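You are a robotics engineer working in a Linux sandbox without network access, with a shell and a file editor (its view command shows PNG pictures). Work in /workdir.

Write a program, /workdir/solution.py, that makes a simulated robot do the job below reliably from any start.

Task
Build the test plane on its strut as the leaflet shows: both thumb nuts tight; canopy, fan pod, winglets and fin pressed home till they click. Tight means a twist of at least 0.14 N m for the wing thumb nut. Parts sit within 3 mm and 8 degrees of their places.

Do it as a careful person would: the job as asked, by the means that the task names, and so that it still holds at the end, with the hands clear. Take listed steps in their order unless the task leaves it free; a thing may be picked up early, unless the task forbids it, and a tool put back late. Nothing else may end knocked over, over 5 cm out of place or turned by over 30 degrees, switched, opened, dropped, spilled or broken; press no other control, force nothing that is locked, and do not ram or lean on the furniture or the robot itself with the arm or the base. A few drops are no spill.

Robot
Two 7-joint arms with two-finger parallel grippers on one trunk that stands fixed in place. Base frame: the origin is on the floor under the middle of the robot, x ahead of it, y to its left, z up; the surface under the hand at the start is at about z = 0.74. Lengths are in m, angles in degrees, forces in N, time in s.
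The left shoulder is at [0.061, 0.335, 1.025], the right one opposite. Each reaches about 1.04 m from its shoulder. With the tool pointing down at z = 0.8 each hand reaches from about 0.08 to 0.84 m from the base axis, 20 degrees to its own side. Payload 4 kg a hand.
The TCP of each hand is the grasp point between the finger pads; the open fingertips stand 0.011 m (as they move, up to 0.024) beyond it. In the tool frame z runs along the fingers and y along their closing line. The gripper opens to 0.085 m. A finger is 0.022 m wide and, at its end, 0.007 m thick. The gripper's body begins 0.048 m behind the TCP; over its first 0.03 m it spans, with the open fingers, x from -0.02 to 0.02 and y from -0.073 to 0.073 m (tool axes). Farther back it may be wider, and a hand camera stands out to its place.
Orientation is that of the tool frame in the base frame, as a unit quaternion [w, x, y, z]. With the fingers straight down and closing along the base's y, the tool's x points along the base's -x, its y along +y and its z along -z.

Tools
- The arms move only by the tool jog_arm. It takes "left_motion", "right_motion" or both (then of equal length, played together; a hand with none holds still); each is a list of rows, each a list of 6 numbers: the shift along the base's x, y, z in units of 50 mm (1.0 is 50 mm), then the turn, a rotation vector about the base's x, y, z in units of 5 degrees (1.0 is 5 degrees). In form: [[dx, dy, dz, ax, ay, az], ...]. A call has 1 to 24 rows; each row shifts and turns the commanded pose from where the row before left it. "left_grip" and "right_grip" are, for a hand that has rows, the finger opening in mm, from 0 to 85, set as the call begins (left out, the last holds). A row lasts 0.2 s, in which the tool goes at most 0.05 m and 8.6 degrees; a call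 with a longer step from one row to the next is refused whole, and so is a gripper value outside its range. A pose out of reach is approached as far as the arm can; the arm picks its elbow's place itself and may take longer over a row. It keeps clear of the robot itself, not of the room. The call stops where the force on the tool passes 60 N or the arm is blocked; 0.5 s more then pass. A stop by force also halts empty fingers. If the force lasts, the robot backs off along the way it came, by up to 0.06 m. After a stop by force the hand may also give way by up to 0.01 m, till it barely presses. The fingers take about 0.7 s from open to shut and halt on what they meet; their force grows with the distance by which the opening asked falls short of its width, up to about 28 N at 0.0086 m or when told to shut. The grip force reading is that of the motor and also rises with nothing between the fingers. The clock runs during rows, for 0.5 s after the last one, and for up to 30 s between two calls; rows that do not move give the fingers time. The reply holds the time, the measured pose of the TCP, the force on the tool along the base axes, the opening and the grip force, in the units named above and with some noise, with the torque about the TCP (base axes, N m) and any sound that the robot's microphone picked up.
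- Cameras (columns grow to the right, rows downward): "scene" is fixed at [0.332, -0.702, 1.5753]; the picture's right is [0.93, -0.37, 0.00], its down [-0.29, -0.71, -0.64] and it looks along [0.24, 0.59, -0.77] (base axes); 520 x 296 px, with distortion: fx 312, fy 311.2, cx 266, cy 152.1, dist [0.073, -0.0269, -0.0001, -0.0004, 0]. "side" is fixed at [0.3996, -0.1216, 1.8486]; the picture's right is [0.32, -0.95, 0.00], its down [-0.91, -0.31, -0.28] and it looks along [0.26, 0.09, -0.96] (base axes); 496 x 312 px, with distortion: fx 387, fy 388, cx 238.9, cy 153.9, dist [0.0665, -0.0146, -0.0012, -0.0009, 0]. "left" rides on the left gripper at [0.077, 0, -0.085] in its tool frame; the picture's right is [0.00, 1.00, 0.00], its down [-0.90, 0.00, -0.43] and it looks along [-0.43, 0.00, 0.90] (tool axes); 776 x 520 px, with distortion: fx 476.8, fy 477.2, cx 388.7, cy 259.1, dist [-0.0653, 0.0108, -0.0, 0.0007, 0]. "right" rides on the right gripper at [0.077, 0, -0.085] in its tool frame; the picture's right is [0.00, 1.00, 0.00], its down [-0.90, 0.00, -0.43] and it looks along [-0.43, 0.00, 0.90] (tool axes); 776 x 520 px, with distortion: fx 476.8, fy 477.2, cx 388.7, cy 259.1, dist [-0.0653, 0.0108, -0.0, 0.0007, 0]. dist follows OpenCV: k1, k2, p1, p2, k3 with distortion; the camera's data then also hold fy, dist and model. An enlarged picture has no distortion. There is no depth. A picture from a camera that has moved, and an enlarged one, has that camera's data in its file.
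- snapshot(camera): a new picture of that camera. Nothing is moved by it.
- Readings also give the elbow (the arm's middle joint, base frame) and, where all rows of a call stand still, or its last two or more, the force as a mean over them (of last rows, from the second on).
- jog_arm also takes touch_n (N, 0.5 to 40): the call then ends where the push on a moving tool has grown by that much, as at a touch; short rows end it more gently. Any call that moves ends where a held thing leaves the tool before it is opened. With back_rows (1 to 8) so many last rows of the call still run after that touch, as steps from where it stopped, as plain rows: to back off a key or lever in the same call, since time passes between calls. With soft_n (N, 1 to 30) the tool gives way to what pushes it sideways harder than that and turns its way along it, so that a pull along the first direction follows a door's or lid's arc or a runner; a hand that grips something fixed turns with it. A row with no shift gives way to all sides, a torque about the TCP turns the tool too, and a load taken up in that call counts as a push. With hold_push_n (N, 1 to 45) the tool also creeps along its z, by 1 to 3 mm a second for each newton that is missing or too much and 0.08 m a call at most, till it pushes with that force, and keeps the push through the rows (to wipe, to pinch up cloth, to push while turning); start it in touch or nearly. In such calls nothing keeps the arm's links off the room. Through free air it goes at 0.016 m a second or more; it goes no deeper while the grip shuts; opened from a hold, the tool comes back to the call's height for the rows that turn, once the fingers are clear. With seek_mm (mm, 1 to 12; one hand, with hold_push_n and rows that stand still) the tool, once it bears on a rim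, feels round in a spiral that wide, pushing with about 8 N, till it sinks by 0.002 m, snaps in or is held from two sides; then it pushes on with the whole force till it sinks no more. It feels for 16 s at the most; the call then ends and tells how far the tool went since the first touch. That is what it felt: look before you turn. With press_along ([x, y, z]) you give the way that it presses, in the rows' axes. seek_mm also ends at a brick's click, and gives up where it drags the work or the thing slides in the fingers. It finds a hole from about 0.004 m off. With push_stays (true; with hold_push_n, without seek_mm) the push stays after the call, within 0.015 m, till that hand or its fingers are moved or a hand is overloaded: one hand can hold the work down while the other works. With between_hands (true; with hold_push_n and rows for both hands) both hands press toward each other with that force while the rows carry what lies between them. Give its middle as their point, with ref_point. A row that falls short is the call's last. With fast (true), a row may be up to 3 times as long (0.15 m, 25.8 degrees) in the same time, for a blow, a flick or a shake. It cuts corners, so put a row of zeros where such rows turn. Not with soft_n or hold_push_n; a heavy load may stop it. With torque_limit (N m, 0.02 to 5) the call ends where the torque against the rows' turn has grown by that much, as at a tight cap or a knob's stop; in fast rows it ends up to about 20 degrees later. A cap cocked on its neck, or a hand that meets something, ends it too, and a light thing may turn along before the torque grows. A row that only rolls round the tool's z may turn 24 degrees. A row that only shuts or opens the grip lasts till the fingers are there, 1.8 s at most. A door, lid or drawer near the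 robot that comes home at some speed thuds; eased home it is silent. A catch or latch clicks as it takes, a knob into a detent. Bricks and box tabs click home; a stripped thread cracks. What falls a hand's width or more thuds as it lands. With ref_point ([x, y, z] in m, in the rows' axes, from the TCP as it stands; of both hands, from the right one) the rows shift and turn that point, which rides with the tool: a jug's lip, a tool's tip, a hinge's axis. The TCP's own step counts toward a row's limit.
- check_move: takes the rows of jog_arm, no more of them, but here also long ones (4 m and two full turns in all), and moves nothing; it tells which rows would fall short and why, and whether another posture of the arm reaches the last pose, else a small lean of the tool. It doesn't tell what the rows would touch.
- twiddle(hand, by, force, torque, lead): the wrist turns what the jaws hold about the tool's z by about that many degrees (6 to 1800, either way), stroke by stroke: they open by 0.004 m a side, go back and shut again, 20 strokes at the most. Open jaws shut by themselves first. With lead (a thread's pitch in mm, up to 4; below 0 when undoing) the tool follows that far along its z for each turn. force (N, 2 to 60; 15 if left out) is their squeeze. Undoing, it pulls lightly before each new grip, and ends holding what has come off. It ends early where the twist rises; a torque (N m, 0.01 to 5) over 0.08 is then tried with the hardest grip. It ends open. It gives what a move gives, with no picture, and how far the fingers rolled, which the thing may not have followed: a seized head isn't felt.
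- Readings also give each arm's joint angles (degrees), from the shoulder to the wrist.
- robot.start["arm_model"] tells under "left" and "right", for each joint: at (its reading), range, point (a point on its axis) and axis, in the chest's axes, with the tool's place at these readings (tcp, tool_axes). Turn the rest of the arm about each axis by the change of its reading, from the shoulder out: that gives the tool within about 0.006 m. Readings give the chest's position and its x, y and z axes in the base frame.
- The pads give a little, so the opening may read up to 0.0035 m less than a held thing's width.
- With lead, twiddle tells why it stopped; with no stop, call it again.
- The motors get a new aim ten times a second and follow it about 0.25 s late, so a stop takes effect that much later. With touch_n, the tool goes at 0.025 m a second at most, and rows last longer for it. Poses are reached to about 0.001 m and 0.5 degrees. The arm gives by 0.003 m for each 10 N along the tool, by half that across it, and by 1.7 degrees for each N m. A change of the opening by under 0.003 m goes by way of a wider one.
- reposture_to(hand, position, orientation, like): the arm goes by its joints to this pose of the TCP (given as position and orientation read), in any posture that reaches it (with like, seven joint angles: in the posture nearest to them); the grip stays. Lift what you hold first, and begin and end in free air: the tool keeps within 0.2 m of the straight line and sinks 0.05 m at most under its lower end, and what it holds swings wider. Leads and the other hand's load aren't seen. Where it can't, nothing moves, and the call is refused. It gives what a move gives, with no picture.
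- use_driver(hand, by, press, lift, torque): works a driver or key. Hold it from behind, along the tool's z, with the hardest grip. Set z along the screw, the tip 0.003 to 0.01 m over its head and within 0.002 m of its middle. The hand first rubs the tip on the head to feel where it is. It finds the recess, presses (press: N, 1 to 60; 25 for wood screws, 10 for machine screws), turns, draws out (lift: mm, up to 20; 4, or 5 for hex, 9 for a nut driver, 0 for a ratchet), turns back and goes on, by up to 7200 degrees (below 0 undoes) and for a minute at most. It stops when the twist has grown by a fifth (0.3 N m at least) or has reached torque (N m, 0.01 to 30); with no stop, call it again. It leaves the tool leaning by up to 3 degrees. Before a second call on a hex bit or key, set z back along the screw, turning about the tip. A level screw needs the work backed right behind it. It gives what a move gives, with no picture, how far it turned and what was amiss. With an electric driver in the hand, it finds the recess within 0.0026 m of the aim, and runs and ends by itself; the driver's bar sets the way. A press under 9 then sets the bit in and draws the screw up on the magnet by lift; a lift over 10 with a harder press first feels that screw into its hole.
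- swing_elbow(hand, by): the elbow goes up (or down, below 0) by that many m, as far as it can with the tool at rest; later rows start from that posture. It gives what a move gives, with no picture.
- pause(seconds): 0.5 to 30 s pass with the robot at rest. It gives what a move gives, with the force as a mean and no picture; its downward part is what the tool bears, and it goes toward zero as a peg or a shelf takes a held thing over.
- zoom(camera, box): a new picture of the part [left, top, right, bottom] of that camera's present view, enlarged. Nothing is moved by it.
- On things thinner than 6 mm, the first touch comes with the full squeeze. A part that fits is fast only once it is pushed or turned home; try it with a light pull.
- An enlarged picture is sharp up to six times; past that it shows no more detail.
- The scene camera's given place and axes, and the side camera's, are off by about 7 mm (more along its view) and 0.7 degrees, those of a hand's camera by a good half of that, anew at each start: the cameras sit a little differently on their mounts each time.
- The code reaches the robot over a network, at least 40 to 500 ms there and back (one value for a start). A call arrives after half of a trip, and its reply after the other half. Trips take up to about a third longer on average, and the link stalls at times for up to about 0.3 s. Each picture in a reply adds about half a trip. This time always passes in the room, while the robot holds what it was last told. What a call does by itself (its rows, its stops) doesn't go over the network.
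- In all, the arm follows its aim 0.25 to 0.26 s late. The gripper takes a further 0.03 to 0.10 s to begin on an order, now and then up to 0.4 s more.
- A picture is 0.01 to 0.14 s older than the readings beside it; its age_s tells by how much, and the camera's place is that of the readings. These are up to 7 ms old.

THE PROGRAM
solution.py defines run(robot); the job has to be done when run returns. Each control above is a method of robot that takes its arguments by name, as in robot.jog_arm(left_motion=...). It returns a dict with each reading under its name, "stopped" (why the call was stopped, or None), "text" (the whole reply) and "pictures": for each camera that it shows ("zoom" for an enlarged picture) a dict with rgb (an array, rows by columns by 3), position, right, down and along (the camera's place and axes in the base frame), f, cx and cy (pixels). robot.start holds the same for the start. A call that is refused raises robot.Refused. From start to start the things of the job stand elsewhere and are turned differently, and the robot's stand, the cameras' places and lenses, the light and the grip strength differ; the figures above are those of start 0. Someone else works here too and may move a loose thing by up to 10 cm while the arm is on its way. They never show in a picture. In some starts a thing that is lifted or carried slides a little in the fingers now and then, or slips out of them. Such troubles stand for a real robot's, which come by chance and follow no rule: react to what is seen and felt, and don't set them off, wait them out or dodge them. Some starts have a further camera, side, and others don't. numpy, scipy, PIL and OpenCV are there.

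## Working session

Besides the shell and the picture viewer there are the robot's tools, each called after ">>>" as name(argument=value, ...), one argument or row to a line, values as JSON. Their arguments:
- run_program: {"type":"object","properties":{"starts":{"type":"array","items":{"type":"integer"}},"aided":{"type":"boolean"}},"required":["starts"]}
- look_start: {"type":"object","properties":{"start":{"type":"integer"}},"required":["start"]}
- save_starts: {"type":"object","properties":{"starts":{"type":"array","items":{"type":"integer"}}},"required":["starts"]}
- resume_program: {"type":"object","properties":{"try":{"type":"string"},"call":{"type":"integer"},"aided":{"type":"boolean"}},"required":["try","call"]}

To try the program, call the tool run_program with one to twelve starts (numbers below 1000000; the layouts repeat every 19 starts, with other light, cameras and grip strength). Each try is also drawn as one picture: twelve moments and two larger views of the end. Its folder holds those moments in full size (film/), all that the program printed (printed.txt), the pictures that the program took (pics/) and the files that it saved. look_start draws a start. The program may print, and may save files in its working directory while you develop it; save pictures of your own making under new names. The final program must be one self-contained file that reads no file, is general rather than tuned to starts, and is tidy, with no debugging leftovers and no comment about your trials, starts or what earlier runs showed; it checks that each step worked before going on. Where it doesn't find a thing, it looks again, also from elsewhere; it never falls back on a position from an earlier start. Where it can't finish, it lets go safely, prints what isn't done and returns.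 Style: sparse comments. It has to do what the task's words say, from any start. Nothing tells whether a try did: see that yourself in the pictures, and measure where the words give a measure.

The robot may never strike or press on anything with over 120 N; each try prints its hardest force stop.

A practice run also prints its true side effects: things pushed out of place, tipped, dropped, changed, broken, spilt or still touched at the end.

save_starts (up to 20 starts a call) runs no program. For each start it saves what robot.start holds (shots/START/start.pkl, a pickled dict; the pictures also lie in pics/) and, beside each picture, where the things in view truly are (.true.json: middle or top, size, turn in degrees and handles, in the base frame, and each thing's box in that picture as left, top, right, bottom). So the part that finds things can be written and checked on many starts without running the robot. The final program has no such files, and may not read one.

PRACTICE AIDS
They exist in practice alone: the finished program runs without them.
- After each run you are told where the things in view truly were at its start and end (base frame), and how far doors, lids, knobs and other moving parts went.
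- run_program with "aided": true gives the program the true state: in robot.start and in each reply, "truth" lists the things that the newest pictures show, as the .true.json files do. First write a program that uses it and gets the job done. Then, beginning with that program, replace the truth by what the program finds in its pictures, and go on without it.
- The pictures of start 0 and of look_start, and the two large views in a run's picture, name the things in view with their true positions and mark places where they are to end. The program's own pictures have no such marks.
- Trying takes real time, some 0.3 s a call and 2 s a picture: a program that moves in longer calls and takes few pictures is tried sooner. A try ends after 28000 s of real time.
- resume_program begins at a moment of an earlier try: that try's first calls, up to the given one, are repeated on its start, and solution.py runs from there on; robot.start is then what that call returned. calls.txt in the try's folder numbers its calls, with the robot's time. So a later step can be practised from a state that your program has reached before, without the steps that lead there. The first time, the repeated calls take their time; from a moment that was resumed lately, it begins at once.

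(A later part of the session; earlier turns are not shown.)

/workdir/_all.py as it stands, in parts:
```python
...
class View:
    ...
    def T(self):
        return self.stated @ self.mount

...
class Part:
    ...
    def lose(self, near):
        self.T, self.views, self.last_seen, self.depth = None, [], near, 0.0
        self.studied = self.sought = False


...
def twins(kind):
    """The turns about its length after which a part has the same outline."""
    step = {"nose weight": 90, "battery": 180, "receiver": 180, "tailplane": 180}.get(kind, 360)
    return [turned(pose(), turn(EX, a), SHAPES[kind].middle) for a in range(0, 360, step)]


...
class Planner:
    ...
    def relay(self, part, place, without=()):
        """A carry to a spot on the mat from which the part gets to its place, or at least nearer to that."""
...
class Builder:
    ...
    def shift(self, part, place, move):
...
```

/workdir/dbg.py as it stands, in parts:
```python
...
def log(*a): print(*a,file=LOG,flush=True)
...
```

View /workdir/pics/m.png

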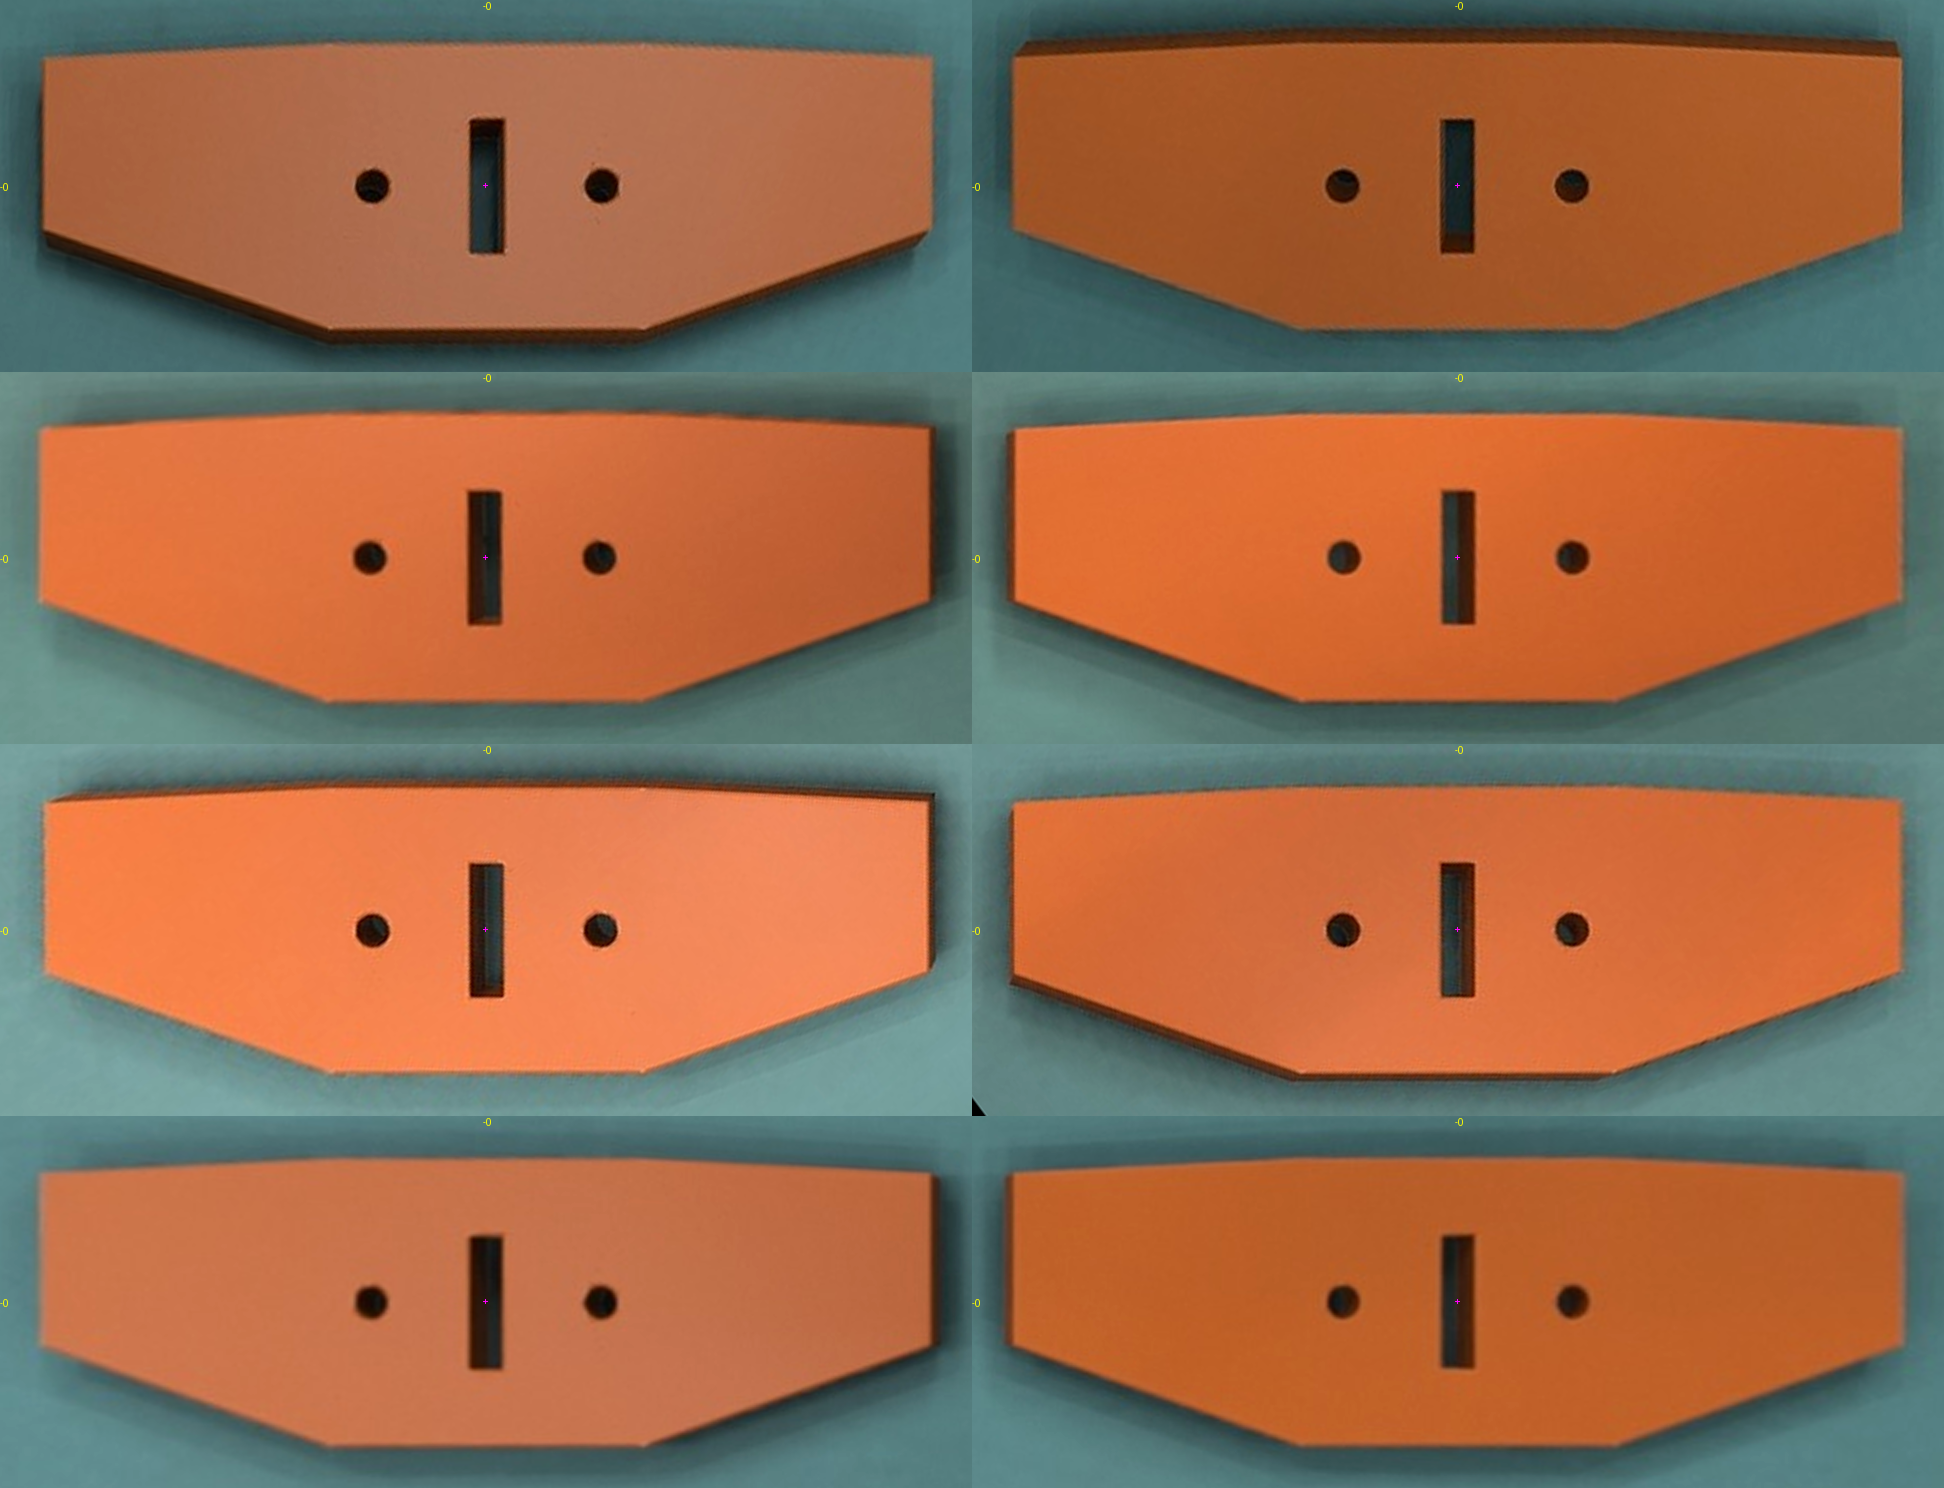

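```bash
cd /workdir && python3 unused.py; cat mk.sh lg.sh; ./mk.sh None None; python3 -c "import solution"
```

```text
unused def run
Counter({110: 127, 120: 5})
['# ---------------------------------------------------------------- geometry', '# ------------------------------------------------- the kit, in mm, x forward', '# Only these marks tell the top of a brick from its bottom.', '# ---------------------------------------------------------------- the hand', '# ------------------------------------------------------------------ vision', '# Log ratios red/green and green/blue against the mat, with their spreads.', '# Glare makes yellow look as pale as wood.', '# ------------------------------------------------------------------ motion', "# Near a joint's limit the arm would swing its elbow out, heedless of the room.", '# Turning the tool drives the elbow outwards, where a wall may be; a halt on the way sets it upright again.', '# ------------------------------------------------------------------- scene', "# A wide thing may rise as steeply as the leaflet does; past the mat's ends there may be a wall.", '# An empty wooden pocket has the outline of its brick and nearly its colour.', '# ---------------------------------------------------------------- planning', "# The closing direction (degrees from the part's x) and its roll, the width, the middle of the grip, and a cost.", '# By how many degrees the closing line may be rolled and turned off a pinch when a part is only shifted.', '# What may point up as a fallen part is set down on its way to standing upright, and once it has come to rest.', '# Shifting a fallen part as it lies is the last resort, but comes first off the plane or after a miss.', '# ---------------------------------------------------------------- the job',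 '# Looking', '# Handling', '# Held by its edges, a plate settles along their wedge and turns in its own plane.', '# A part whose attitude is in doubt is first put where it can be seen better.']
#!/bin/bash
# mk.sh [RESUME expr] [STOP_AT expr] [extra files]
cd /workdir; r=${1:-None}; s=${2:-None}; shift; shift; (cat src/*.py dbg.py; echo "RESUME=$r; STOP_AT=$s"; cat /dev/null "$@") > solution.py; python3 -c "import solution"; python3 -m pyflakes solution.py 2>/dev/null | head; date
#!/bin/bash
date; for d in runs/$1_*; do echo $d; grep -n 'leant\|!! T\|!! N\|!! C\|!! R\|!! t\|PRESS\|FOUND\|DRAG\|TOP' $d/log.txt | cut -c1-165; grep -n '!! step' $d/log.txt | grep -v 'slipped\|missed\|has moved\|otherwise\|not home\|not go into'; done
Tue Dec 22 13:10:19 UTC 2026
```

>>> run_program(
  starts=[134,101,108,102,141,142,143,144],
  aided=true,
)

```text
start 134: the program ran to its end; ended at 1115 s after 505 calls; force stops 0; side effects: none; picture: runs/050_start134/film.png
truly, at the start (base frame, m): nose weight middle [0.53, -0.336, 0.751], turned 60.0 degrees; flight battery middle [0.462, -0.227, 0.755], turned -44.0 degrees; receiver middle [0.716, -0.1, 0.755], turned -128.0 degrees; tail servo middle [0.603, -0.43, 0.755], turned -155.0 degrees; tail servo middle [0.554, -0.138, 0.755], turned -46.0 degrees; main wing middle [0.719, 0.249, 0.766], turned -84.0 degrees; tailplane middle [0.67, 0.387, 0.742], turned -82.0 degrees; aerial middle [0.765, -0.285, 0.776], turned -90.0 degrees; canopy middle [0.543, 0.079, 0.752], turned 126.0 degrees; fan pod middle [0.586, -0.055, 0.763], turned 32.0 degrees; tail fin middle [0.635, -0.287, 0.779], turned -90.0 degrees; wing thumb nut middle [0.76, -0.163, 0.746], turned 28.0 degrees; wing thumb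 nut middle [0.778, -0.031, 0.746], turned 43.0 degrees; winglet middle [0.68, -0.288, 0.77], turned -90.0 degrees; winglet middle [0.723, -0.288, 0.77], turned -90.0 degrees
truly, at the end (base frame, m): flight battery middle [0.675, 0.083, 0.821], turned -90.0 degrees; receiver middle [0.675, 0.049, 0.821], turned 90.0 degrees; tail servo middle [0.675, -0.066, 0.82], turned -90.0 degrees; tail servo middle [0.675, -0.101, 0.82], turned -90.0 degrees; main wing middle [0.675, -0.009, 0.831], turned -90.0 degrees; tailplane middle [0.675, -0.19, 0.822], turned -90.0 degrees; aerial middle [0.675, -0.127, 0.838], turned -90.0 degrees; canopy middle [0.675, 0.083, 0.832], turned -90.0 degrees; fan pod middle [0.675, -0.007, 0.857], turned -90.0 degrees; tail fin middle [0.675, -0.192, 0.847], turned -90.0 degrees; wing thumb nut middle [0.713, -0.006, 0.835], turned -28.0 degrees; wing thumb nut middle [0.637, -0.006, 0.835], turned 74.0 degrees; winglet middle [0.816, -0.012, 0.843], turned -90.0 degrees; winglet middle [0.534, -0.013, 0.843], turned -90.0 degrees; leaflet middle [0.953, -0.057, 0.873], turned -95.0 degrees
The test plane is built.
sim time 1114.2 calls 505 pictures 78 cpu 36

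start 101: the program ran to its end; ended at 932 s after 414 calls; force stops 0; side effects: none; picture: runs/050_start101/film.png
truly, at the start (base frame, m): nose weight middle [0.402, -0.315, 0.751], turned 10.0 degrees; flight battery middle [0.525, -0.148, 0.755], turned 48.0 degrees; receiver middle [0.675, -0.426, 0.755], turned 171.0 degrees; tail servo middle [0.513, -0.315, 0.755], turned 91.0 degrees; tail servo middle [0.709, -0.56, 0.755], turned -45.0 degrees; main wing middle [0.508, 0.074, 0.752], turned -164.0 degrees; tailplane middle [0.632, 0.334, 0.742], turned -103.0 degrees; aerial middle [0.765, -0.335, 0.776], turned -90.0 degrees; canopy middle [0.559, -0.233, 0.752], turned -176.0 degrees; fan pod middle [0.52, -0.397, 0.763], turned -130.0 degrees; tail fin middle [0.635, -0.337, 0.779], turned -90.0 degrees; wing thumb nut middle [0.596, -0.122, 0.746], turned -11.0 degrees; wing thumb nut middle [0.778, -0.253, 0.746], turned 36.0 degrees; winglet middle [0.68, -0.338, 0.77], turned -90.0 degrees; winglet middle [0.723, -0.338, 0.77], turned -90.0 degrees; sensor board middle [0.6, -0.765, 0.761], turned -90.0 degrees
truly, at the end (base frame, m): nose weight middle [0.675, 0.067, 0.824], turned 90.0 degrees; flight battery middle [0.675, 0.033, 0.821], turned 90.0 degrees; receiver middle [0.675, -0.001, 0.821], turned 90.0 degrees; tail servo middle [0.675, -0.115, 0.82], turned -90.0 degrees; tail servo middle [0.675, -0.152, 0.82], turned -90.0 degrees; main wing middle [0.675, -0.06, 0.831], turned -90.0 degrees; tailplane middle [0.675, -0.24, 0.822], turned -90.0 degrees; aerial middle [0.675, -0.177, 0.838], turned -90.0 degrees; canopy middle [0.675, 0.033, 0.832], turned -90.0 degrees; fan pod middle [0.675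, -0.058, 0.857], turned -90.0 degrees; tail fin middle [0.675, -0.242, 0.847], turned -90.0 degrees; wing thumb nut middle [0.713, -0.056, 0.835], turned -72.0 degrees; wing thumb nut middle [0.637, -0.056, 0.835], turned -170.0 degrees; winglet middle [0.816, -0.064, 0.843], turned -90.0 degrees; winglet middle [0.534, -0.064, 0.843], turned -90.0 degrees; leaflet middle [0.882, 0.036, 0.873], turned -92.0 degrees
The test plane is built.
sim time 931.8 calls 414 pictures 66 cpu 25

start 108: the program ran to its end; ended at 1147 s after 475 calls; force stops 0; side effects: none; picture: runs/050_start108/film.png
truly, at the start (base frame, m): nose weight middle [0.681, -0.236, 0.751], turned 41.0 degrees; flight battery middle [0.685, -0.414, 0.755], turned 36.0 degrees; receiver middle [0.488, -0.432, 0.755], turned -127.0 degrees; tail servo middle [0.77, -0.09, 0.755], turned 22.0 degrees; tail servo middle [0.816, -0.404, 0.755], turned 132.0 degrees; main wing middle [0.625, 0.205, 0.766], turned -90.0 degrees; tailplane middle [0.712, 0.318, 0.742], turned -115.0 degrees; aerial middle [0.715, -0.335, 0.776], turned -90.0 degrees; canopy middle [0.524, 0.044, 0.752], turned -23.0 degrees; fan pod middle [0.444, -0.307, 0.763], turned -147.0 degrees; tail fin middle [0.585, -0.337, 0.779], turned -90.0 degrees; wing thumb nut middle [0.537, -0.039, 0.746], turned 20.0 degrees; wing thumb nut middle [0.411, 0.018, 0.746], turned -180.0 degrees; winglet middle [0.63, -0.338, 0.77], turned -90.0 degrees; winglet middle [0.673, -0.338, 0.77], turned -90.0 degrees
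truly, at the end (base frame, m): nose weight middle [0.625, 0.067, 0.824], turned -90.0 degrees; flight battery middle [0.625, 0.033, 0.821], turned 90.0 degrees; receiver middle [0.625, -0.001, 0.821], turned -91.0 degrees; tail servo middle [0.625, -0.116, 0.82], turned -90.0 degrees; tail servo middle [0.625, -0.152, 0.82], turned -90.0 degrees; main wing middle [0.624, -0.06, 0.831], turned -90.0 degrees; tailplane middle [0.625, -0.24, 0.822], turned -90.0 degrees; aerial middle [0.625, -0.177, 0.838], turned -116.0 degrees; canopy middle [0.625, 0.033, 0.832], turned -90.0 degrees; fan pod middle [0.624, -0.058, 0.857], turned -90.0 degrees; tail fin middle [0.625, -0.242, 0.847], turned -90.0 degrees; wing thumb nut middle [0.587, -0.056, 0.835], turned 86.0 degrees; wing thumb nut middle [0.663, -0.056, 0.835], turned -153.0 degrees; winglet middle [0.765, -0.063, 0.843], turned -89.0 degrees; winglet middle [0.483, -0.064, 0.843], turned -90.0 degrees; leaflet middle [0.908, -0.075, 0.873], turned -92.0 degrees
The test plane is built.
sim time 1146.1 calls 475 pictures 79 cpu 40

start 102: the program ran to its end; ended at 1061 s after 489 calls; force stops 0; side effects: none; picture: runs/050_start102/film.png
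truly, at the start (base frame, m): nose weight middle [0.724, -0.563, 0.751], turned 15.0 degrees; flight battery middle [0.599, -0.507, 0.755], turned 41.0 degrees; receiver middle [0.527, -0.279, 0.755], turned 83.0 degrees; tail servo middle [0.713, -0.211, 0.755], turned -1.0 degrees; tail servo middle [0.706, -0.303, 0.755], turned 84.0 degrees; main wing middle [0.675, 0.155, 0.766], turned -90.0 degrees; tailplane middle [0.649, 0.258, 0.756], turned -93.0 degrees; aerial middle [0.765, -0.385, 0.776], turned -90.0 degrees; canopy middle [0.415, -0.043, 0.752], turned 137.0 degrees; fan pod middle [0.513, -0.529, 0.763], turned -102.0 degrees; tail fin middle [0.635, -0.387, 0.779], turned -90.0 degrees; wing thumb nut middle [0.561, -0.091, 0.746], turned -27.0 degrees; wing thumb nut middle [0.77, -0.17, 0.746], turned 55.0 degrees; winglet middle [0.68, -0.388, 0.77], turned -90.0 degrees; winglet middle [0.723, -0.388, 0.77], turned -90.0 degrees
truly, at the end (base frame, m): nose weight middle [0.675, 0.017, 0.824], turned 90.0 degrees; flight battery middle [0.675, -0.018, 0.821], turned 90.0 degrees; receiver middle [0.675, -0.051, 0.821], turned 90.0 degrees; tail servo middle [0.675, -0.165, 0.82], turned -90.0 degrees; tail servo middle [0.675, -0.201, 0.82], turned -90.0 degrees; main wing middle [0.674, -0.111, 0.831], turned -90.0 degrees; tailplane middle [0.675, -0.29, 0.822], turned -90.0 degrees; aerial middle [0.675, -0.227, 0.838], turned -114.0 degrees; canopy middle [0.675, -0.017, 0.832], turned -90.0 degrees; fan pod middle [0.674, -0.108, 0.857], turned -90.0 degrees; tail fin middle [0.675, -0.292, 0.847], turned -90.0 degrees; wing thumb nut middle [0.637, -0.106, 0.835], turned 41.0 degrees; wing thumb nut middle [0.713, -0.106, 0.835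], turned 46.0 degrees; winglet middle [0.533, -0.114, 0.843], turned -90.0 degrees; winglet middle [0.815, -0.114, 0.843], turned -90.0 degrees; leaflet middle [0.966, -0.119, 0.873], turned -91.0 degrees
The test plane is built.
sim time 1061.0 calls 489 pictures 75 cpu 40

start 141: the program ran to its end; ended at 926 s after 422 calls; force stops 0; side effects: none; picture: runs/050_start141/film.png
truly, at the start (base frame, m): nose weight middle [0.861, -0.191, 0.751], turned 38.0 degrees; flight battery middle [0.444, -0.424, 0.755], turned 86.0 degrees; receiver middle [0.546, -0.383, 0.755], turned 44.0 degrees; tail servo middle [0.453, -0.109, 0.755], turned -81.0 degrees; tail servo middle [0.646, -0.42, 0.755], turned 66.0 degrees; main wing middle [0.718, 0.181, 0.76], turned 1.0 degrees; tailplane middle [0.573, 0.364, 0.75], turned -98.0 degrees; aerial middle [0.715, -0.235, 0.776], turned -90.0 degrees; canopy middle [0.451, 0.16, 0.752], turned 180.0 degrees; fan pod middle [0.398, -0.126, 0.763], turned -107.0 degrees; tail fin middle [0.585, -0.237, 0.779], turned -90.0 degrees; wing thumb nut middle [0.505, -0.122, 0.746], turned 107.0 degrees; wing thumb nut middle [0.485, 0.096, 0.746], turned 96.0 degrees; winglet middle [0.63, -0.238, 0.77], turned -90.0 degrees; winglet middle [0.673, -0.238, 0.77], turned -90.0 degrees
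truly, at the end (base frame, m): nose weight middle [0.625, 0.167, 0.824], turned 90.0 degrees; flight battery middle [0.625, 0.133, 0.821], turned 90.0 degrees; receiver middle [0.625, 0.099, 0.821], turned 90.0 degrees; tail servo middle [0.625, -0.015, 0.82], turned -90.0 degrees; tail servo middle [0.625, -0.051, 0.82], turned -90.0 degrees; main wing middle [0.624, 0.041, 0.831], turned -90.0 degrees; tailplane middle [0.625, -0.139, 0.822], turned -90.0 degrees; aerial middle [0.625, -0.076, 0.838], turned -90.0 degrees; canopy middle [0.625, 0.133, 0.832], turned -90.0 degrees; fan pod middle [0.624, 0.043, 0.857], turned -90.0 degrees; tail fin middle [0.625, -0.142, 0.847], turned -90.0 degrees; wing thumb nut middle [0.663, 0.044, 0.835], turned 154.0 degrees; wing thumb nut middle [0.587, 0.044, 0.835], turned 163.0 degrees; winglet middle [0.483, 0.037, 0.843], turned -90.0 degrees; winglet middle [0.765, 0.037, 0.843], turned -90.0 degrees; leaflet middle [0.879, 0.091, 0.873], turned -86.0 degrees
The test plane is built.
sim time 925.8 calls 422 pictures 69 cpu 27

start 142: the program ran to its end; ended at 908 s after 432 calls; force stops 0; side effects: none; picture: runs/050_start142/film.png
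truly, at the start (base frame, m): nose weight middle [0.66, -0.318, 0.751], turned 7.0 degrees; flight battery middle [0.727, -0.01, 0.755], turned -115.0 degrees; receiver middle [0.578, -0.312, 0.755], turned -128.0 degrees; tail servo middle [0.762, -0.196, 0.755], turned -129.0 degrees; tail servo middle [0.37, 0.013, 0.755], turned -72.0 degrees; main wing middle [0.625, 0.405, 0.766], turned -90.0 degrees; tailplane middle [0.649, 0.544, 0.742], turned -117.0 degrees; aerial middle [0.715, -0.135, 0.776], turned -90.0 degrees; canopy middle [0.479, 0.024, 0.752], turned -33.0 degrees; fan pod middle [0.516, 0.248, 0.763], turned -57.0 degrees; tail fin middle [0.585, -0.137, 0.779], turned -90.0 degrees; wing thumb nut middle [0.373, -0.139, 0.746], turned -109.0 degrees; wing thumb nut middle [0.728, 0.196, 0.746], turned 90.0 degrees; winglet middle [0.63, -0.138, 0.77], turned -90.0 degrees; winglet middle [0.673, -0.138, 0.77], turned -90.0 degrees
truly, at the end (base frame, m): nose weight middle [0.625, 0.267, 0.824], turned -90.0 degrees; flight battery middle [0.625, 0.233, 0.821], turned -90.0 degrees; tail servo middle [0.625, 0.049, 0.82], turned -90.0 degrees; tail servo middle [0.625, 0.084, 0.82], turned -90.0 degrees; main wing middle [0.625, 0.141, 0.831], turned -90.0 degrees; tailplane middle [0.625, -0.04, 0.822], turned -89.0 degrees; aerial middle [0.625, 0.024, 0.838], turned -90.0 degrees; canopy middle [0.625, 0.233, 0.832], turned -90.0 degrees; fan pod middle [0.625, 0.143, 0.857], turned -90.0 degrees; tail fin middle [0.625, -0.042, 0.847], turned -88.0 degrees; wing thumb nut middle [0.663, 0.144, 0.835], turned -65.0 degrees; wing thumb nut middle [0.587, 0.144, 0.835], turned 158.0 degrees; winglet middle [0.484, 0.137, 0.843],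 turned -90.0 degrees; winglet middle [0.766, 0.138, 0.843], turned -90.0 degrees; leaflet middle [0.897, 0.145, 0.873], turned -87.0 degrees
The test plane is built.
sim time 907.9 calls 432 pictures 70 cpu 27

start 143: the program ran to its end; ended at 1004 s after 451 calls; force stops 0; side effects: none; picture: runs/050_start143/film.png
truly, at the start (base frame, m): nose weight middle [0.718, -0.301, 0.751], turned -71.0 degrees; flight battery middle [0.384, -0.16, 0.755], turned -47.0 degrees; receiver middle [0.745, -0.365, 0.755], turned 5.0 degrees; tail servo middle [0.759, -0.108, 0.755], turned 36.0 degrees; tail servo middle [0.376, -0.299, 0.755], turned -105.0 degrees; main wing middle [0.67, 0.201, 0.752], turned 130.0 degrees; tailplane middle [0.511, 0.409, 0.742], turned -67.0 degrees; aerial middle [0.715, -0.235, 0.776], turned -90.0 degrees; canopy middle [0.387, 0.165, 0.752], turned 107.0 degrees; fan pod middle [0.557, -0.079, 0.763], turned 139.0 degrees; tail fin middle [0.585, -0.237, 0.779], turned -90.0 degrees; wing thumb nut middle [0.649, -0.169, 0.746], turned -138.0 degrees; wing thumb nut middle [0.798, -0.305, 0.746], turned 34.0 degrees; winglet middle [0.63, -0.238, 0.77], turned -90.0 degrees; winglet middle [0.673, -0.238, 0.77], turned -90.0 degrees
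truly, at the end (base frame, m): nose weight middle [0.625, 0.167, 0.824], turned 90.0 degrees; flight battery middle [0.625, 0.133, 0.821], turned -90.0 degrees; receiver middle [0.625, 0.099, 0.821], turned 89.0 degrees; tail servo middle [0.625, -0.052, 0.82], turned -89.0 degrees; tail servo middle [0.625, -0.015, 0.82], turned -90.0 degrees; main wing middle [0.625, 0.04, 0.831], turned -90.0 degrees; tailplane middle [0.625, -0.139, 0.822], turned -90.0 degrees; aerial middle [0.625, -0.076, 0.838], turned -90.0 degrees; canopy middle [0.625, 0.133, 0.832], turned -90.0 degrees; fan pod middle [0.625, 0.042, 0.857], turned -90.0 degrees; tail fin middle [0.625, -0.142, 0.847], turned -90.0 degrees; wing thumb nut middle [0.663, 0.044, 0.835], turned 119.0 degrees; wing thumb nut middle [0.587, 0.044, 0.835], turned 109.0 degrees; winglet middle [0.484, 0.036, 0.843], turned -90.0 degrees; winglet middle [0.766, 0.038, 0.843], turned -89.0 degrees; leaflet middle [0.904, 0.03, 0.873], turned -90.0 degrees
The test plane is built.
sim time 1003.3 calls 451 pictures 67 cpu 36

start 144: the program ran to its end; ended at 943 s after 431 calls; force stops 0; side effects: none; picture: runs/050_start144/film.png
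truly, at the start (base frame, m): nose weight middle [0.502, -0.304, 0.751], turned -117.0 degrees; flight battery middle [0.68, -0.348, 0.755], turned -94.0 degrees; receiver middle [0.493, -0.39, 0.755], turned 32.0 degrees; tail servo middle [0.682, -0.17, 0.755], turned -152.0 degrees; tail servo middle [0.542, -0.41, 0.755], turned -148.0 degrees; main wing middle [0.72, 0.022, 0.752], turned -170.0 degrees; tailplane middle [0.625, 0.38, 0.751], turned -124.0 degrees; aerial middle [0.715, -0.235, 0.776], turned -90.0 degrees; canopy middle [0.532, 0.133, 0.752], turned 105.0 degrees; fan pod middle [0.553, -0.027, 0.763], turned -4.0 degrees; tail fin middle [0.585, -0.237, 0.779], turned -90.0 degrees; wing thumb nut middle [0.401, 0.161, 0.746], turned -21.0 degrees; wing thumb nut middle [0.41, -0.241, 0.746], turned -129.0 degrees; winglet middle [0.63, -0.238, 0.77], turned -90.0 degrees; winglet middle [0.673, -0.238, 0.77], turned -90.0 degrees
truly, at the end (base frame, m): nose weight middle [0.625, 0.167, 0.824], turned 90.0 degrees; flight battery middle [0.625, 0.132, 0.821], turned -90.0 degrees; receiver middle [0.625, 0.099, 0.821], turned 90.0 degrees; tail servo middle [0.625, -0.051, 0.82], turned -90.0 degrees; tail servo middle [0.625, -0.016, 0.82], turned -90.0 degrees; main wing middle [0.625, 0.04, 0.831], turned -90.0 degrees; tailplane middle [0.625, -0.139, 0.822], turned -90.0 degrees; aerial middle [0.625, -0.076, 0.838], turned -90.0 degrees; canopy middle [0.625, 0.133, 0.832], turned -90.0 degrees; fan pod middle [0.625, 0.042, 0.857], turned -91.0 degrees; tail fin middle [0.625, -0.142, 0.847], turned -89.0 degrees; wing thumb nut middle [0.587, 0.044, 0.835], turned 50.0 degrees; wing thumb nut middle [0.663, 0.044, 0.835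], turned -78.0 degrees; winglet middle [0.484, 0.037, 0.843], turned -90.0 degrees; winglet middle [0.766, 0.037, 0.843], turned -90.0 degrees; leaflet middle [0.906, -0.089, 0.873], turned -89.0 degrees
The test plane is built.
sim time 943.0 calls 431 pictures 70 cpu 33
```

```bash
cd /workdir && ./lg.sh 050; grep -h "SITS nose" runs/050_*/log.txt
```

```text
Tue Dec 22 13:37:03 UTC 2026
runs/050_start101
runs/050_start102
runs/050_start108
205:!! TROUBLE a part slipped out of the fingers
225:== FOUND servo [ 663.  -418.   746.2] up [0. 1. 0.] tilt 90 score 0.85 alike 0.87 4.8s true ([0.663, -0.418, 0.746], 173.0, 90)
593:!! TROUBLE the winglet has moved
623:== FOUND winglet [ 662.  -338.6  770.8] up [ 0.03 -0.64  0.77] tilt 40 score 0.94 alike 0.98 4.8s true ([0.662, -0.338, 0.77], -89.0, 40)
runs/050_start134
77:!! TROUBLE the fingers missed the nose weight
96:== FOUND nose weight [ 464.3 -287.5  751. ] up [0. 0. 1.] tilt 0 score 0.68 alike 0.82 3.6s true ([0.465, -0.287, 0.751], 58.0, 0)
runs/050_start141
258:== DRAG tailplane left [574.  365.3 748.5] [ 82.4 -22.8  -0. ] to [480.  399.5 748.5] [ 82.4 -22.8  -0. ] tool [655.3 334.8 765.9] [  0.   0. 180.]
282:== FOUND tailplane [476.2 369.  742.9] up [-0. -0.  1.] tilt 0 score 0.97 alike 0.96 3.7s true ([0.476, 0.369, 0.742], -88.0, 0)
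runs/050_start142
76:!! TROUBLE the fingers missed the nose weight
94:== FOUND nose weight [ 579.1 -363.4  751. ] up [0. 0. 1.] tilt 0 score 0.84 alike 0.91 3.5s true ([0.58, -0.362, 0.751], -5.0, 0)
runs/050_start143
357:!! TROUBLE the fingers missed the thumb nut
374:== FOUND thumb nut [ 703.1 -335.8  745.9] up [ 0. -0.  1.] tilt 0 score 0.76 alike 0.92 4.0s true ([0.703, -0.336, 0.746], 32.0, 0)
runs/050_start144
578:!! TROUBLE the fingers missed the fan pod
622:== FOUND fan pod [444.5   6.7 753.1] up [0.02 0.96 0.29] tilt 73 score 0.88 alike 0.94 6.4s true ([0.444, 0.007, 0.752], 178.0, 75)
== SITS nose weight [ 0.  -0.2  0. ] [-0.   0.1  0.1] ([0.675, 0.067, 0.824], 90.0, 0)
== SITS nose weight [-0.1  0.   0.4] [ 0.  -0.3  0. ] ([0.675, 0.017, 0.824], 90.0, 0)
== SITS nose weight [-0.1 -0.3  0. ] [-180.    -0.2   -0. ] ([0.625, 0.067, 0.824], -90.0, 0)
== SITS nose weight [ 0.  -0.1  0.1] [-180.    -0.    -0.1] ([0.675, 0.117, 0.824], 90.0, 0)
== SITS nose weight [-0.2  0.1  0.2] [-0.  -0.2 -0.1] ([0.625, 0.167, 0.824], 90.0, 0)
== SITS nose weight [-0.1 -0.3  0.1] [ 0.  -0.5  0.3] ([0.625, 0.267, 0.824], -90.0, 0)
== SITS nose weight [0.  0.  0.4] [-179.9   -0.1    0.2] ([0.625, 0.167, 0.824], 90.0, 0)
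== SITS nose weight [-0.  -0.3  0.2] [-180.    -0.2   -0. ] ([0.625, 0.167, 0.824], 90.0, 0)
```

```bash
cd /workdir && ls *.py; cat x_*.py drop*.py 2>/dev/null | head -80; sed -n 260,450p src/f_plan.py
```

```text
_all.py
b2.py
bench.py
creep.py
dbg.py
dbg_plan.py
dev.py
e1.py
e10.py
e11.py
e12.py
e13.py
e2.py
e3.py
e4.py
e5.py
e6.py
e7.py
e8.py
e9.py
ed.py
exp_drag.py
exp_lib.py
exp_lib2.py
exp_wrist.py
f1.py
f2.py
f3.py
f4.py
f5.py
g1.py
g2.py
g3.py
h1.py
h2.py
h3.py
h4.py
h5.py
h6.py
h7.py
k1.py
k2.py
k3.py
l1.py
l2.py
lay.py
mont.py
only_tail.py
party.py
q1.py
q2.py
q3.py
r1.py
r2.py
r3.py
r4.py
r5.py
real_plan.py
show.py
sim_mov.py
sim_plan.py
sim_rec.py
solution.py
t1.py
t10.py
t11.py
t12.py
t13.py
t14.py
t15.py
t16.py
t17.py
t18.py
t2.py
t3.py
t4.py
t5.py
t6.py
t7.py
t8.py
t9.py
tab.py
unused.py
v1.py
v2.py
                    best, limit = move, move.cost - 0.1
        return best

    def picks(self, part, space, up, most=6):
        """The best ways of lifting the part that let it be set down again with `up` upwards."""
        roll, skew = ASKEW.get(part.kind, (0, 0))
        ups, found = [part.T[2, :3]] + [up] * int(angle(part.T[2, :3], up) > 30), []
        ways = sorted(itertools.product(range(-roll, roll + 1, 10), range(-skew, skew + 1, 15), (0, 6, -6)), key=any)
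        for askew in ways[:1], ways[1:] * (len(ups) == 1):
            options = [(g.cost + angle(g.T[:3, 2], -up) / 100, hand, g)
                       for g in grasps(part, ups, None, askew) for hand in self.hands]
            for cost, hand, grasp in self.rated(options, part.T):
                if len(found) >= most and cost > min(pick[0] for pick in found):
                    break
                grasp = grasp.fitted(part.shape)
                pick = grasp and space.visit(hand, grasp, part.shape, part.T)
                if pick:
                    found.append((cost + pick[0].cost + pick[1].cost, hand, grasp, pick))
            if min((pick[0] for pick in found), default=9) < 1:
                break
        return sorted(found, key=lambda pick: pick[0])[:most]

    def spots(self, part, hand, towards):
        """Roomy spots on the mat in easy reach of the hand, those nearest to a point first."""
        floor = self.scene.floor
        room = floor.room(self.scene.things([part]) + self.scene.planned())[::5, ::5].ravel()
        points = floor.points[::5, ::5].reshape(-1, 3)
        need = 0.035 + min(part.shape.radius, 0.05)
        cost = norm(points - towards) + 4 * np.maximum(need + 0.03 - room, 0)
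        cost[(room < need - 0.015) | (np.abs(norm(points[:, :2] - hand.shoulder[:2]) - 0.54) > 0.2)] = np.inf
        for _ in range(8):
            if cost.min() < np.inf:
                point = points[cost.argmin()]
                cost[norm(points - point) < 0.05] = np.inf
                yield point

    def placings(self, part, space, hand, grasp, carried, landed, spots, onward):
        """Poses at the spots to set the part down in, with their ways; those first that ease the onward grasps."""
        options = []
        for i, point in enumerate(spots):
            goals = np.array([part.shape.resting(carried, yaw, point) for yaw in range(0, 360, 30)])
            for goal, strain in zip(goals, hand.strain(goals @ grasp.T)):
                if strain < np.inf:
                    later = self.rated(onward, part.shape.landed(goal, landed))
                    options.append((strain + (later[0][0] if later else 9) + i / 30, goal))
        for _, goal in sorted(options, key=lambda option: option[0])[:8]:
            put = space.visit(hand, grasp, part.shape, goal, extras=(14,))
            if put:
                yield goal, put

    def turn_costs(self, part, T, space, turns, spots):
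        """The costs of those among the easiest turnings of the part, from T, for which there is room."""
        for cost, hand, grasp, up, landed in self.rated(turns, T)[:6]:
            if space.visit(hand, grasp, part.shape, T):
                if any(self.placings(part, space, hand, grasp, up, landed, spots[hand], ())):
                    yield cost

    def relay(self, part, place, without=()):
        """A carry to a spot on the mat from which the part gets to its place, or at least nearer to that."""
        space, later = self.space(part, without), self.space(part, without, self.scene.planned(place))
        lying, fallback, towards = part.T[2, :3], None, np.r_[0.5, self.scene.seat(place)[1, 3] / 2, TABLE_Z]
        spots = {hand: list(self.spots(part, hand, towards)) for hand in self.hands}
        # Shifting a fallen part as it lies is the last resort, but comes first off the plane or after a miss.
        ways, plain_first = stands(part.kind, lying), part.missed != (part.T[2, 3] > TABLE_Z + 0.07)
        if angle(lying, EZ) > 30:
            ways.insert(0 if plain_first else len(ways), (lying, max(part.stances, key=lambda up: up @ lying)))
        for up, landed in ways:
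            picks = [] if fallback and (plain_first or up is lying) else self.picks(part, space, up)
            endings = picks and self.endings(part, place, landed)
            turns = [(3 + g.cost, hand, g, *stand) for stand in stands(part.kind, landed) if picks and landed is not EZ
                     for g in grasps(part, [landed, stand[0]]) for hand in self.hands]
            for onward, (cost, hand, grasp, pick) in itertools.product(filter(None, (endings[:60], turns)), picks):
                carried = up if grasp.square else lying
                for goal, put in self.placings(part, space, hand, grasp, carried, landed, spots[hand], onward):
                    move = Move(hand, grasp, pick, goal, put, cost - pick[0].cost - pick[1].cost)
                    move.landing = part.shape.landed(goal, landed)
                    if onward is turns:
                        more = next(self.turn_costs(part, move.landing, later, turns, spots), None)
                    else:
                        last = self.direct(part, move.landing, place, later, endings)
                        more = last and last.cost
                    if more is not None:
                        move.cost += more
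                        return move
                    if angle(lying, landed) > 30 or norm(goal[:3, 3] - part.T[:3, 3]) > 0.1:
                        fallback = fallback or move
        if fallback:
            fallback.cost += 9
        return fallback

    def pulls(self, part, space):
        """The best shifts of the part over the mat, out to where there is more room, after their costs."""
        floor, found = self.scene.floor, []
        room = floor.room(self.scene.things([part]))
        for far, yaw in itertools.product((0.04, 0.07, 0.1), range(0, 360, 20)):
            pull = turn(EZ, yaw) @ EX * far
            path = [shifted(part.T, pull * u + 2 * MM * EZ) for u in np.linspace(0.15, 1, 10)]
            if space.gap(path, part.shape, 0, 0) >= 0:
                easy = min(abs(norm((part.centre + pull - hand.shoulder)[:2]) - 0.54) for hand in self.hands)
                gain = 40 * min(room[floor.cell(part.centre + pull)], 0.06) - 10 * part.on_edge * pull @ part.T[:3, 2]
                found.append((8 * (far + easy) - gain, pull))
        return sorted(found, key=lambda rated: rated[0])[:24]

    def touches(self, part, pull):
        """Where fingertips can start to shift the part, behind it or on top: a cost, the point and its way."""
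        skin = apply(part.T, part.shape.skin)
        top = skin[skin[:, 2] > skin[:, 2].max() - 1.5 * MM]
        for far, side in (0, EX), (0.5, EX), (0.5, -EX), (0.5, EY), (0.5, -EY):
            yield 1.2 + far, top.mean(0) + far * (top[(top @ side).argmax()] - top.mean(0)) + 3 * MM * EZ, pull
        way, side = unit(pull), unit(cross(EZ, pull))
        along, across = (skin - part.centre) @ way, (skin - part.centre) @ side
        for share in (0, 0.45, -0.45) * (not part.on_edge):
            aside = share * across.max()
            point = part.centre + aside * side + (along[np.abs(across - aside) < 8 * MM].min() - 0.022) * way
            yield abs(share), np.r_[point[:2], TABLE_Z + 1.5 * MM], pull + 0.012 * way

    def drag(self, part):
        """A shift of the part with the shut fingers."""
        space, whole, fingers, turns = self.space(part), self.space(None), gripper(0), []
        for lean, yaw, spin in itertools.product(range(0, 61, 15), range(0, 360, 20), range(0, 360, 60)):
            R = turn(EZ, yaw) @ turn(EY, lean) @ turn(EZ, spin) @ UPRIGHT
            corners = fingers.corners @ R.T
            tip = corners[corners[:, 2] < corners[:, 2].min() + 0.5 * MM].mean(0)
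            if (lean or not spin) and norm(tip) < 0.03:
                turns.append(pose(-tip, R))
        options, ways = [], {}
        for (cost, pull), hand in itertools.product(self.pulls(part, space), self.hands):
            for more, point, stroke in self.touches(part, pull):
                starts, ends = (pose(at) @ np.array(turns) for at in (point, point + stroke))
                costs = cost + more + np.maximum(hand.strain(starts), hand.strain(ends))
                options += [(*option, hand, pull) for option in zip(costs, starts, ends) if option[0] < np.inf]
        best = None
        for cost, start, end, hand, pull in sorted(options, key=lambda option: option[0]):
            if best and cost > best.cost - 0.2:
                break
            key = hand, start.tobytes()
            way = ways[key] = ways[key] if key in ways else whole.open_way(hand, start, 0, (0,))
            free = way and space.gap(steps([start, end]), fingers, 1 * MM, 0) >= 1 * MM
            out = free and space.open_way(hand, end, 0, (0,))
            if out and (not best or cost + way.cost + out.cost < best.cost):
                best = Move(hand, None, (way,), shifted(part.T, pull), (out,), cost)
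        return best

    def next_move(self, part, place, without=()):
        endings = self.endings(part, place, part.T[2, :3])
        move = self.direct(part, part.T, place, self.space(part, without), endings)
        if (move is None or move.cost > 2) and not part.depth:
            relay = self.relay(part, place, without)
            if relay and (move is None or relay.cost + 0.7 < move.cost):
                return relay
        return move

    def place_for(self, part):
        return next(p for p in self.scene.places if p.kind == part.kind and p not in self.scene.filled)

    def loose(self, point, radius):
        """The parts that lie within a radius of a point, the nearest first."""
        gaps = [(norm(apply(p.T, p.shape.sample)[:, :2] - point[:2]).min(), p) for p in self.scene.parts
                if p.T is not None and not p.mounted and not p.depth]
        return [p for gap, p in sorted(gaps, key=lambda pair: pair[0]) if gap < radius]

    def clearing(self, part, place):
        """A part to be shifted first, with its move: one that the mounted part would shut in."""
        seat = self.scene.seat(place)
        outline = apply(seat, part.shape.sample)
        for other in self.loose(seat[:3, 3], part.shape.radius + 0.09) if part.kind in PROPPED else ():
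            if other is not part and norm(outline[:, :2] - other.centre[:2]).min() < 0.09:
                upright = angle(other.T[:3, 2], EZ) < 30
                then = upright and self.picks(other, self.space(other, [part], [(part.shape, seat)]), EZ, 1)
                now = then and self.picks(other, self.space(other), EZ, 1)
                if then and then[0][0] < max([0.8] + [pick[0] + 0.4 for pick in now]):
                    continue
                move = self.relay(other, self.place_for(other)) or (not then and self.drag(other))
                if move:
                    return other, move
        return None

    def choose(self, place):
        """The part to be moved next for this place, with its move."""
        parts = [p for p in self.scene.parts if p.kind == place.kind and p.T is not None and not p.mounted]
        moves = [(part, move) for part in parts for move in [self.next_move(part, place)] if move]
        if moves:
            part, move = min(moves, key=lambda pair: pair[1].cost)
            return (move.offset is not None and self.clearing(part, place)) or (part, move)
        for part in parts:
            for other in self.loose(part.centre, part.shape.radius + 0.08):
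                if other is not part and self.next_move(part, place, [other]):
                    move = self.relay(other, self.place_for(other))
                    if move:
                        return other, move
        return next(((part, move) for part in parts if not part.depth for move in [self.drag(part)] if move), None)
```

```bash
cd /workdir && cat > exp_weight.py <<'E'
_b=Builder.build
def build(self):
    sc=self.scene; part=next(p for p in sc.parts if p.kind=='nose weight'); place=sc.places[0]
    k=[2,1,2,3][int(abs(part.T[0,3])*1e5)%4]; log('== FAKE',k); part.T=part.T@twins(part.kind)[k]
    for _ in range(4):
        if part.T is None or part.T[2,2]>0.9: break
        try: self.shift(part,place,self.planner.relay(part,place))
        except Trouble as e: log('!! fake',e)
    if part.T is not None: part.lose(part.centre)
    part.fell=True; log('== FAKE END'); _b(self)
Builder.build=build
E
./mk.sh None "'battery'" exp_weight.py
```

```text
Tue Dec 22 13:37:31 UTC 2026
```

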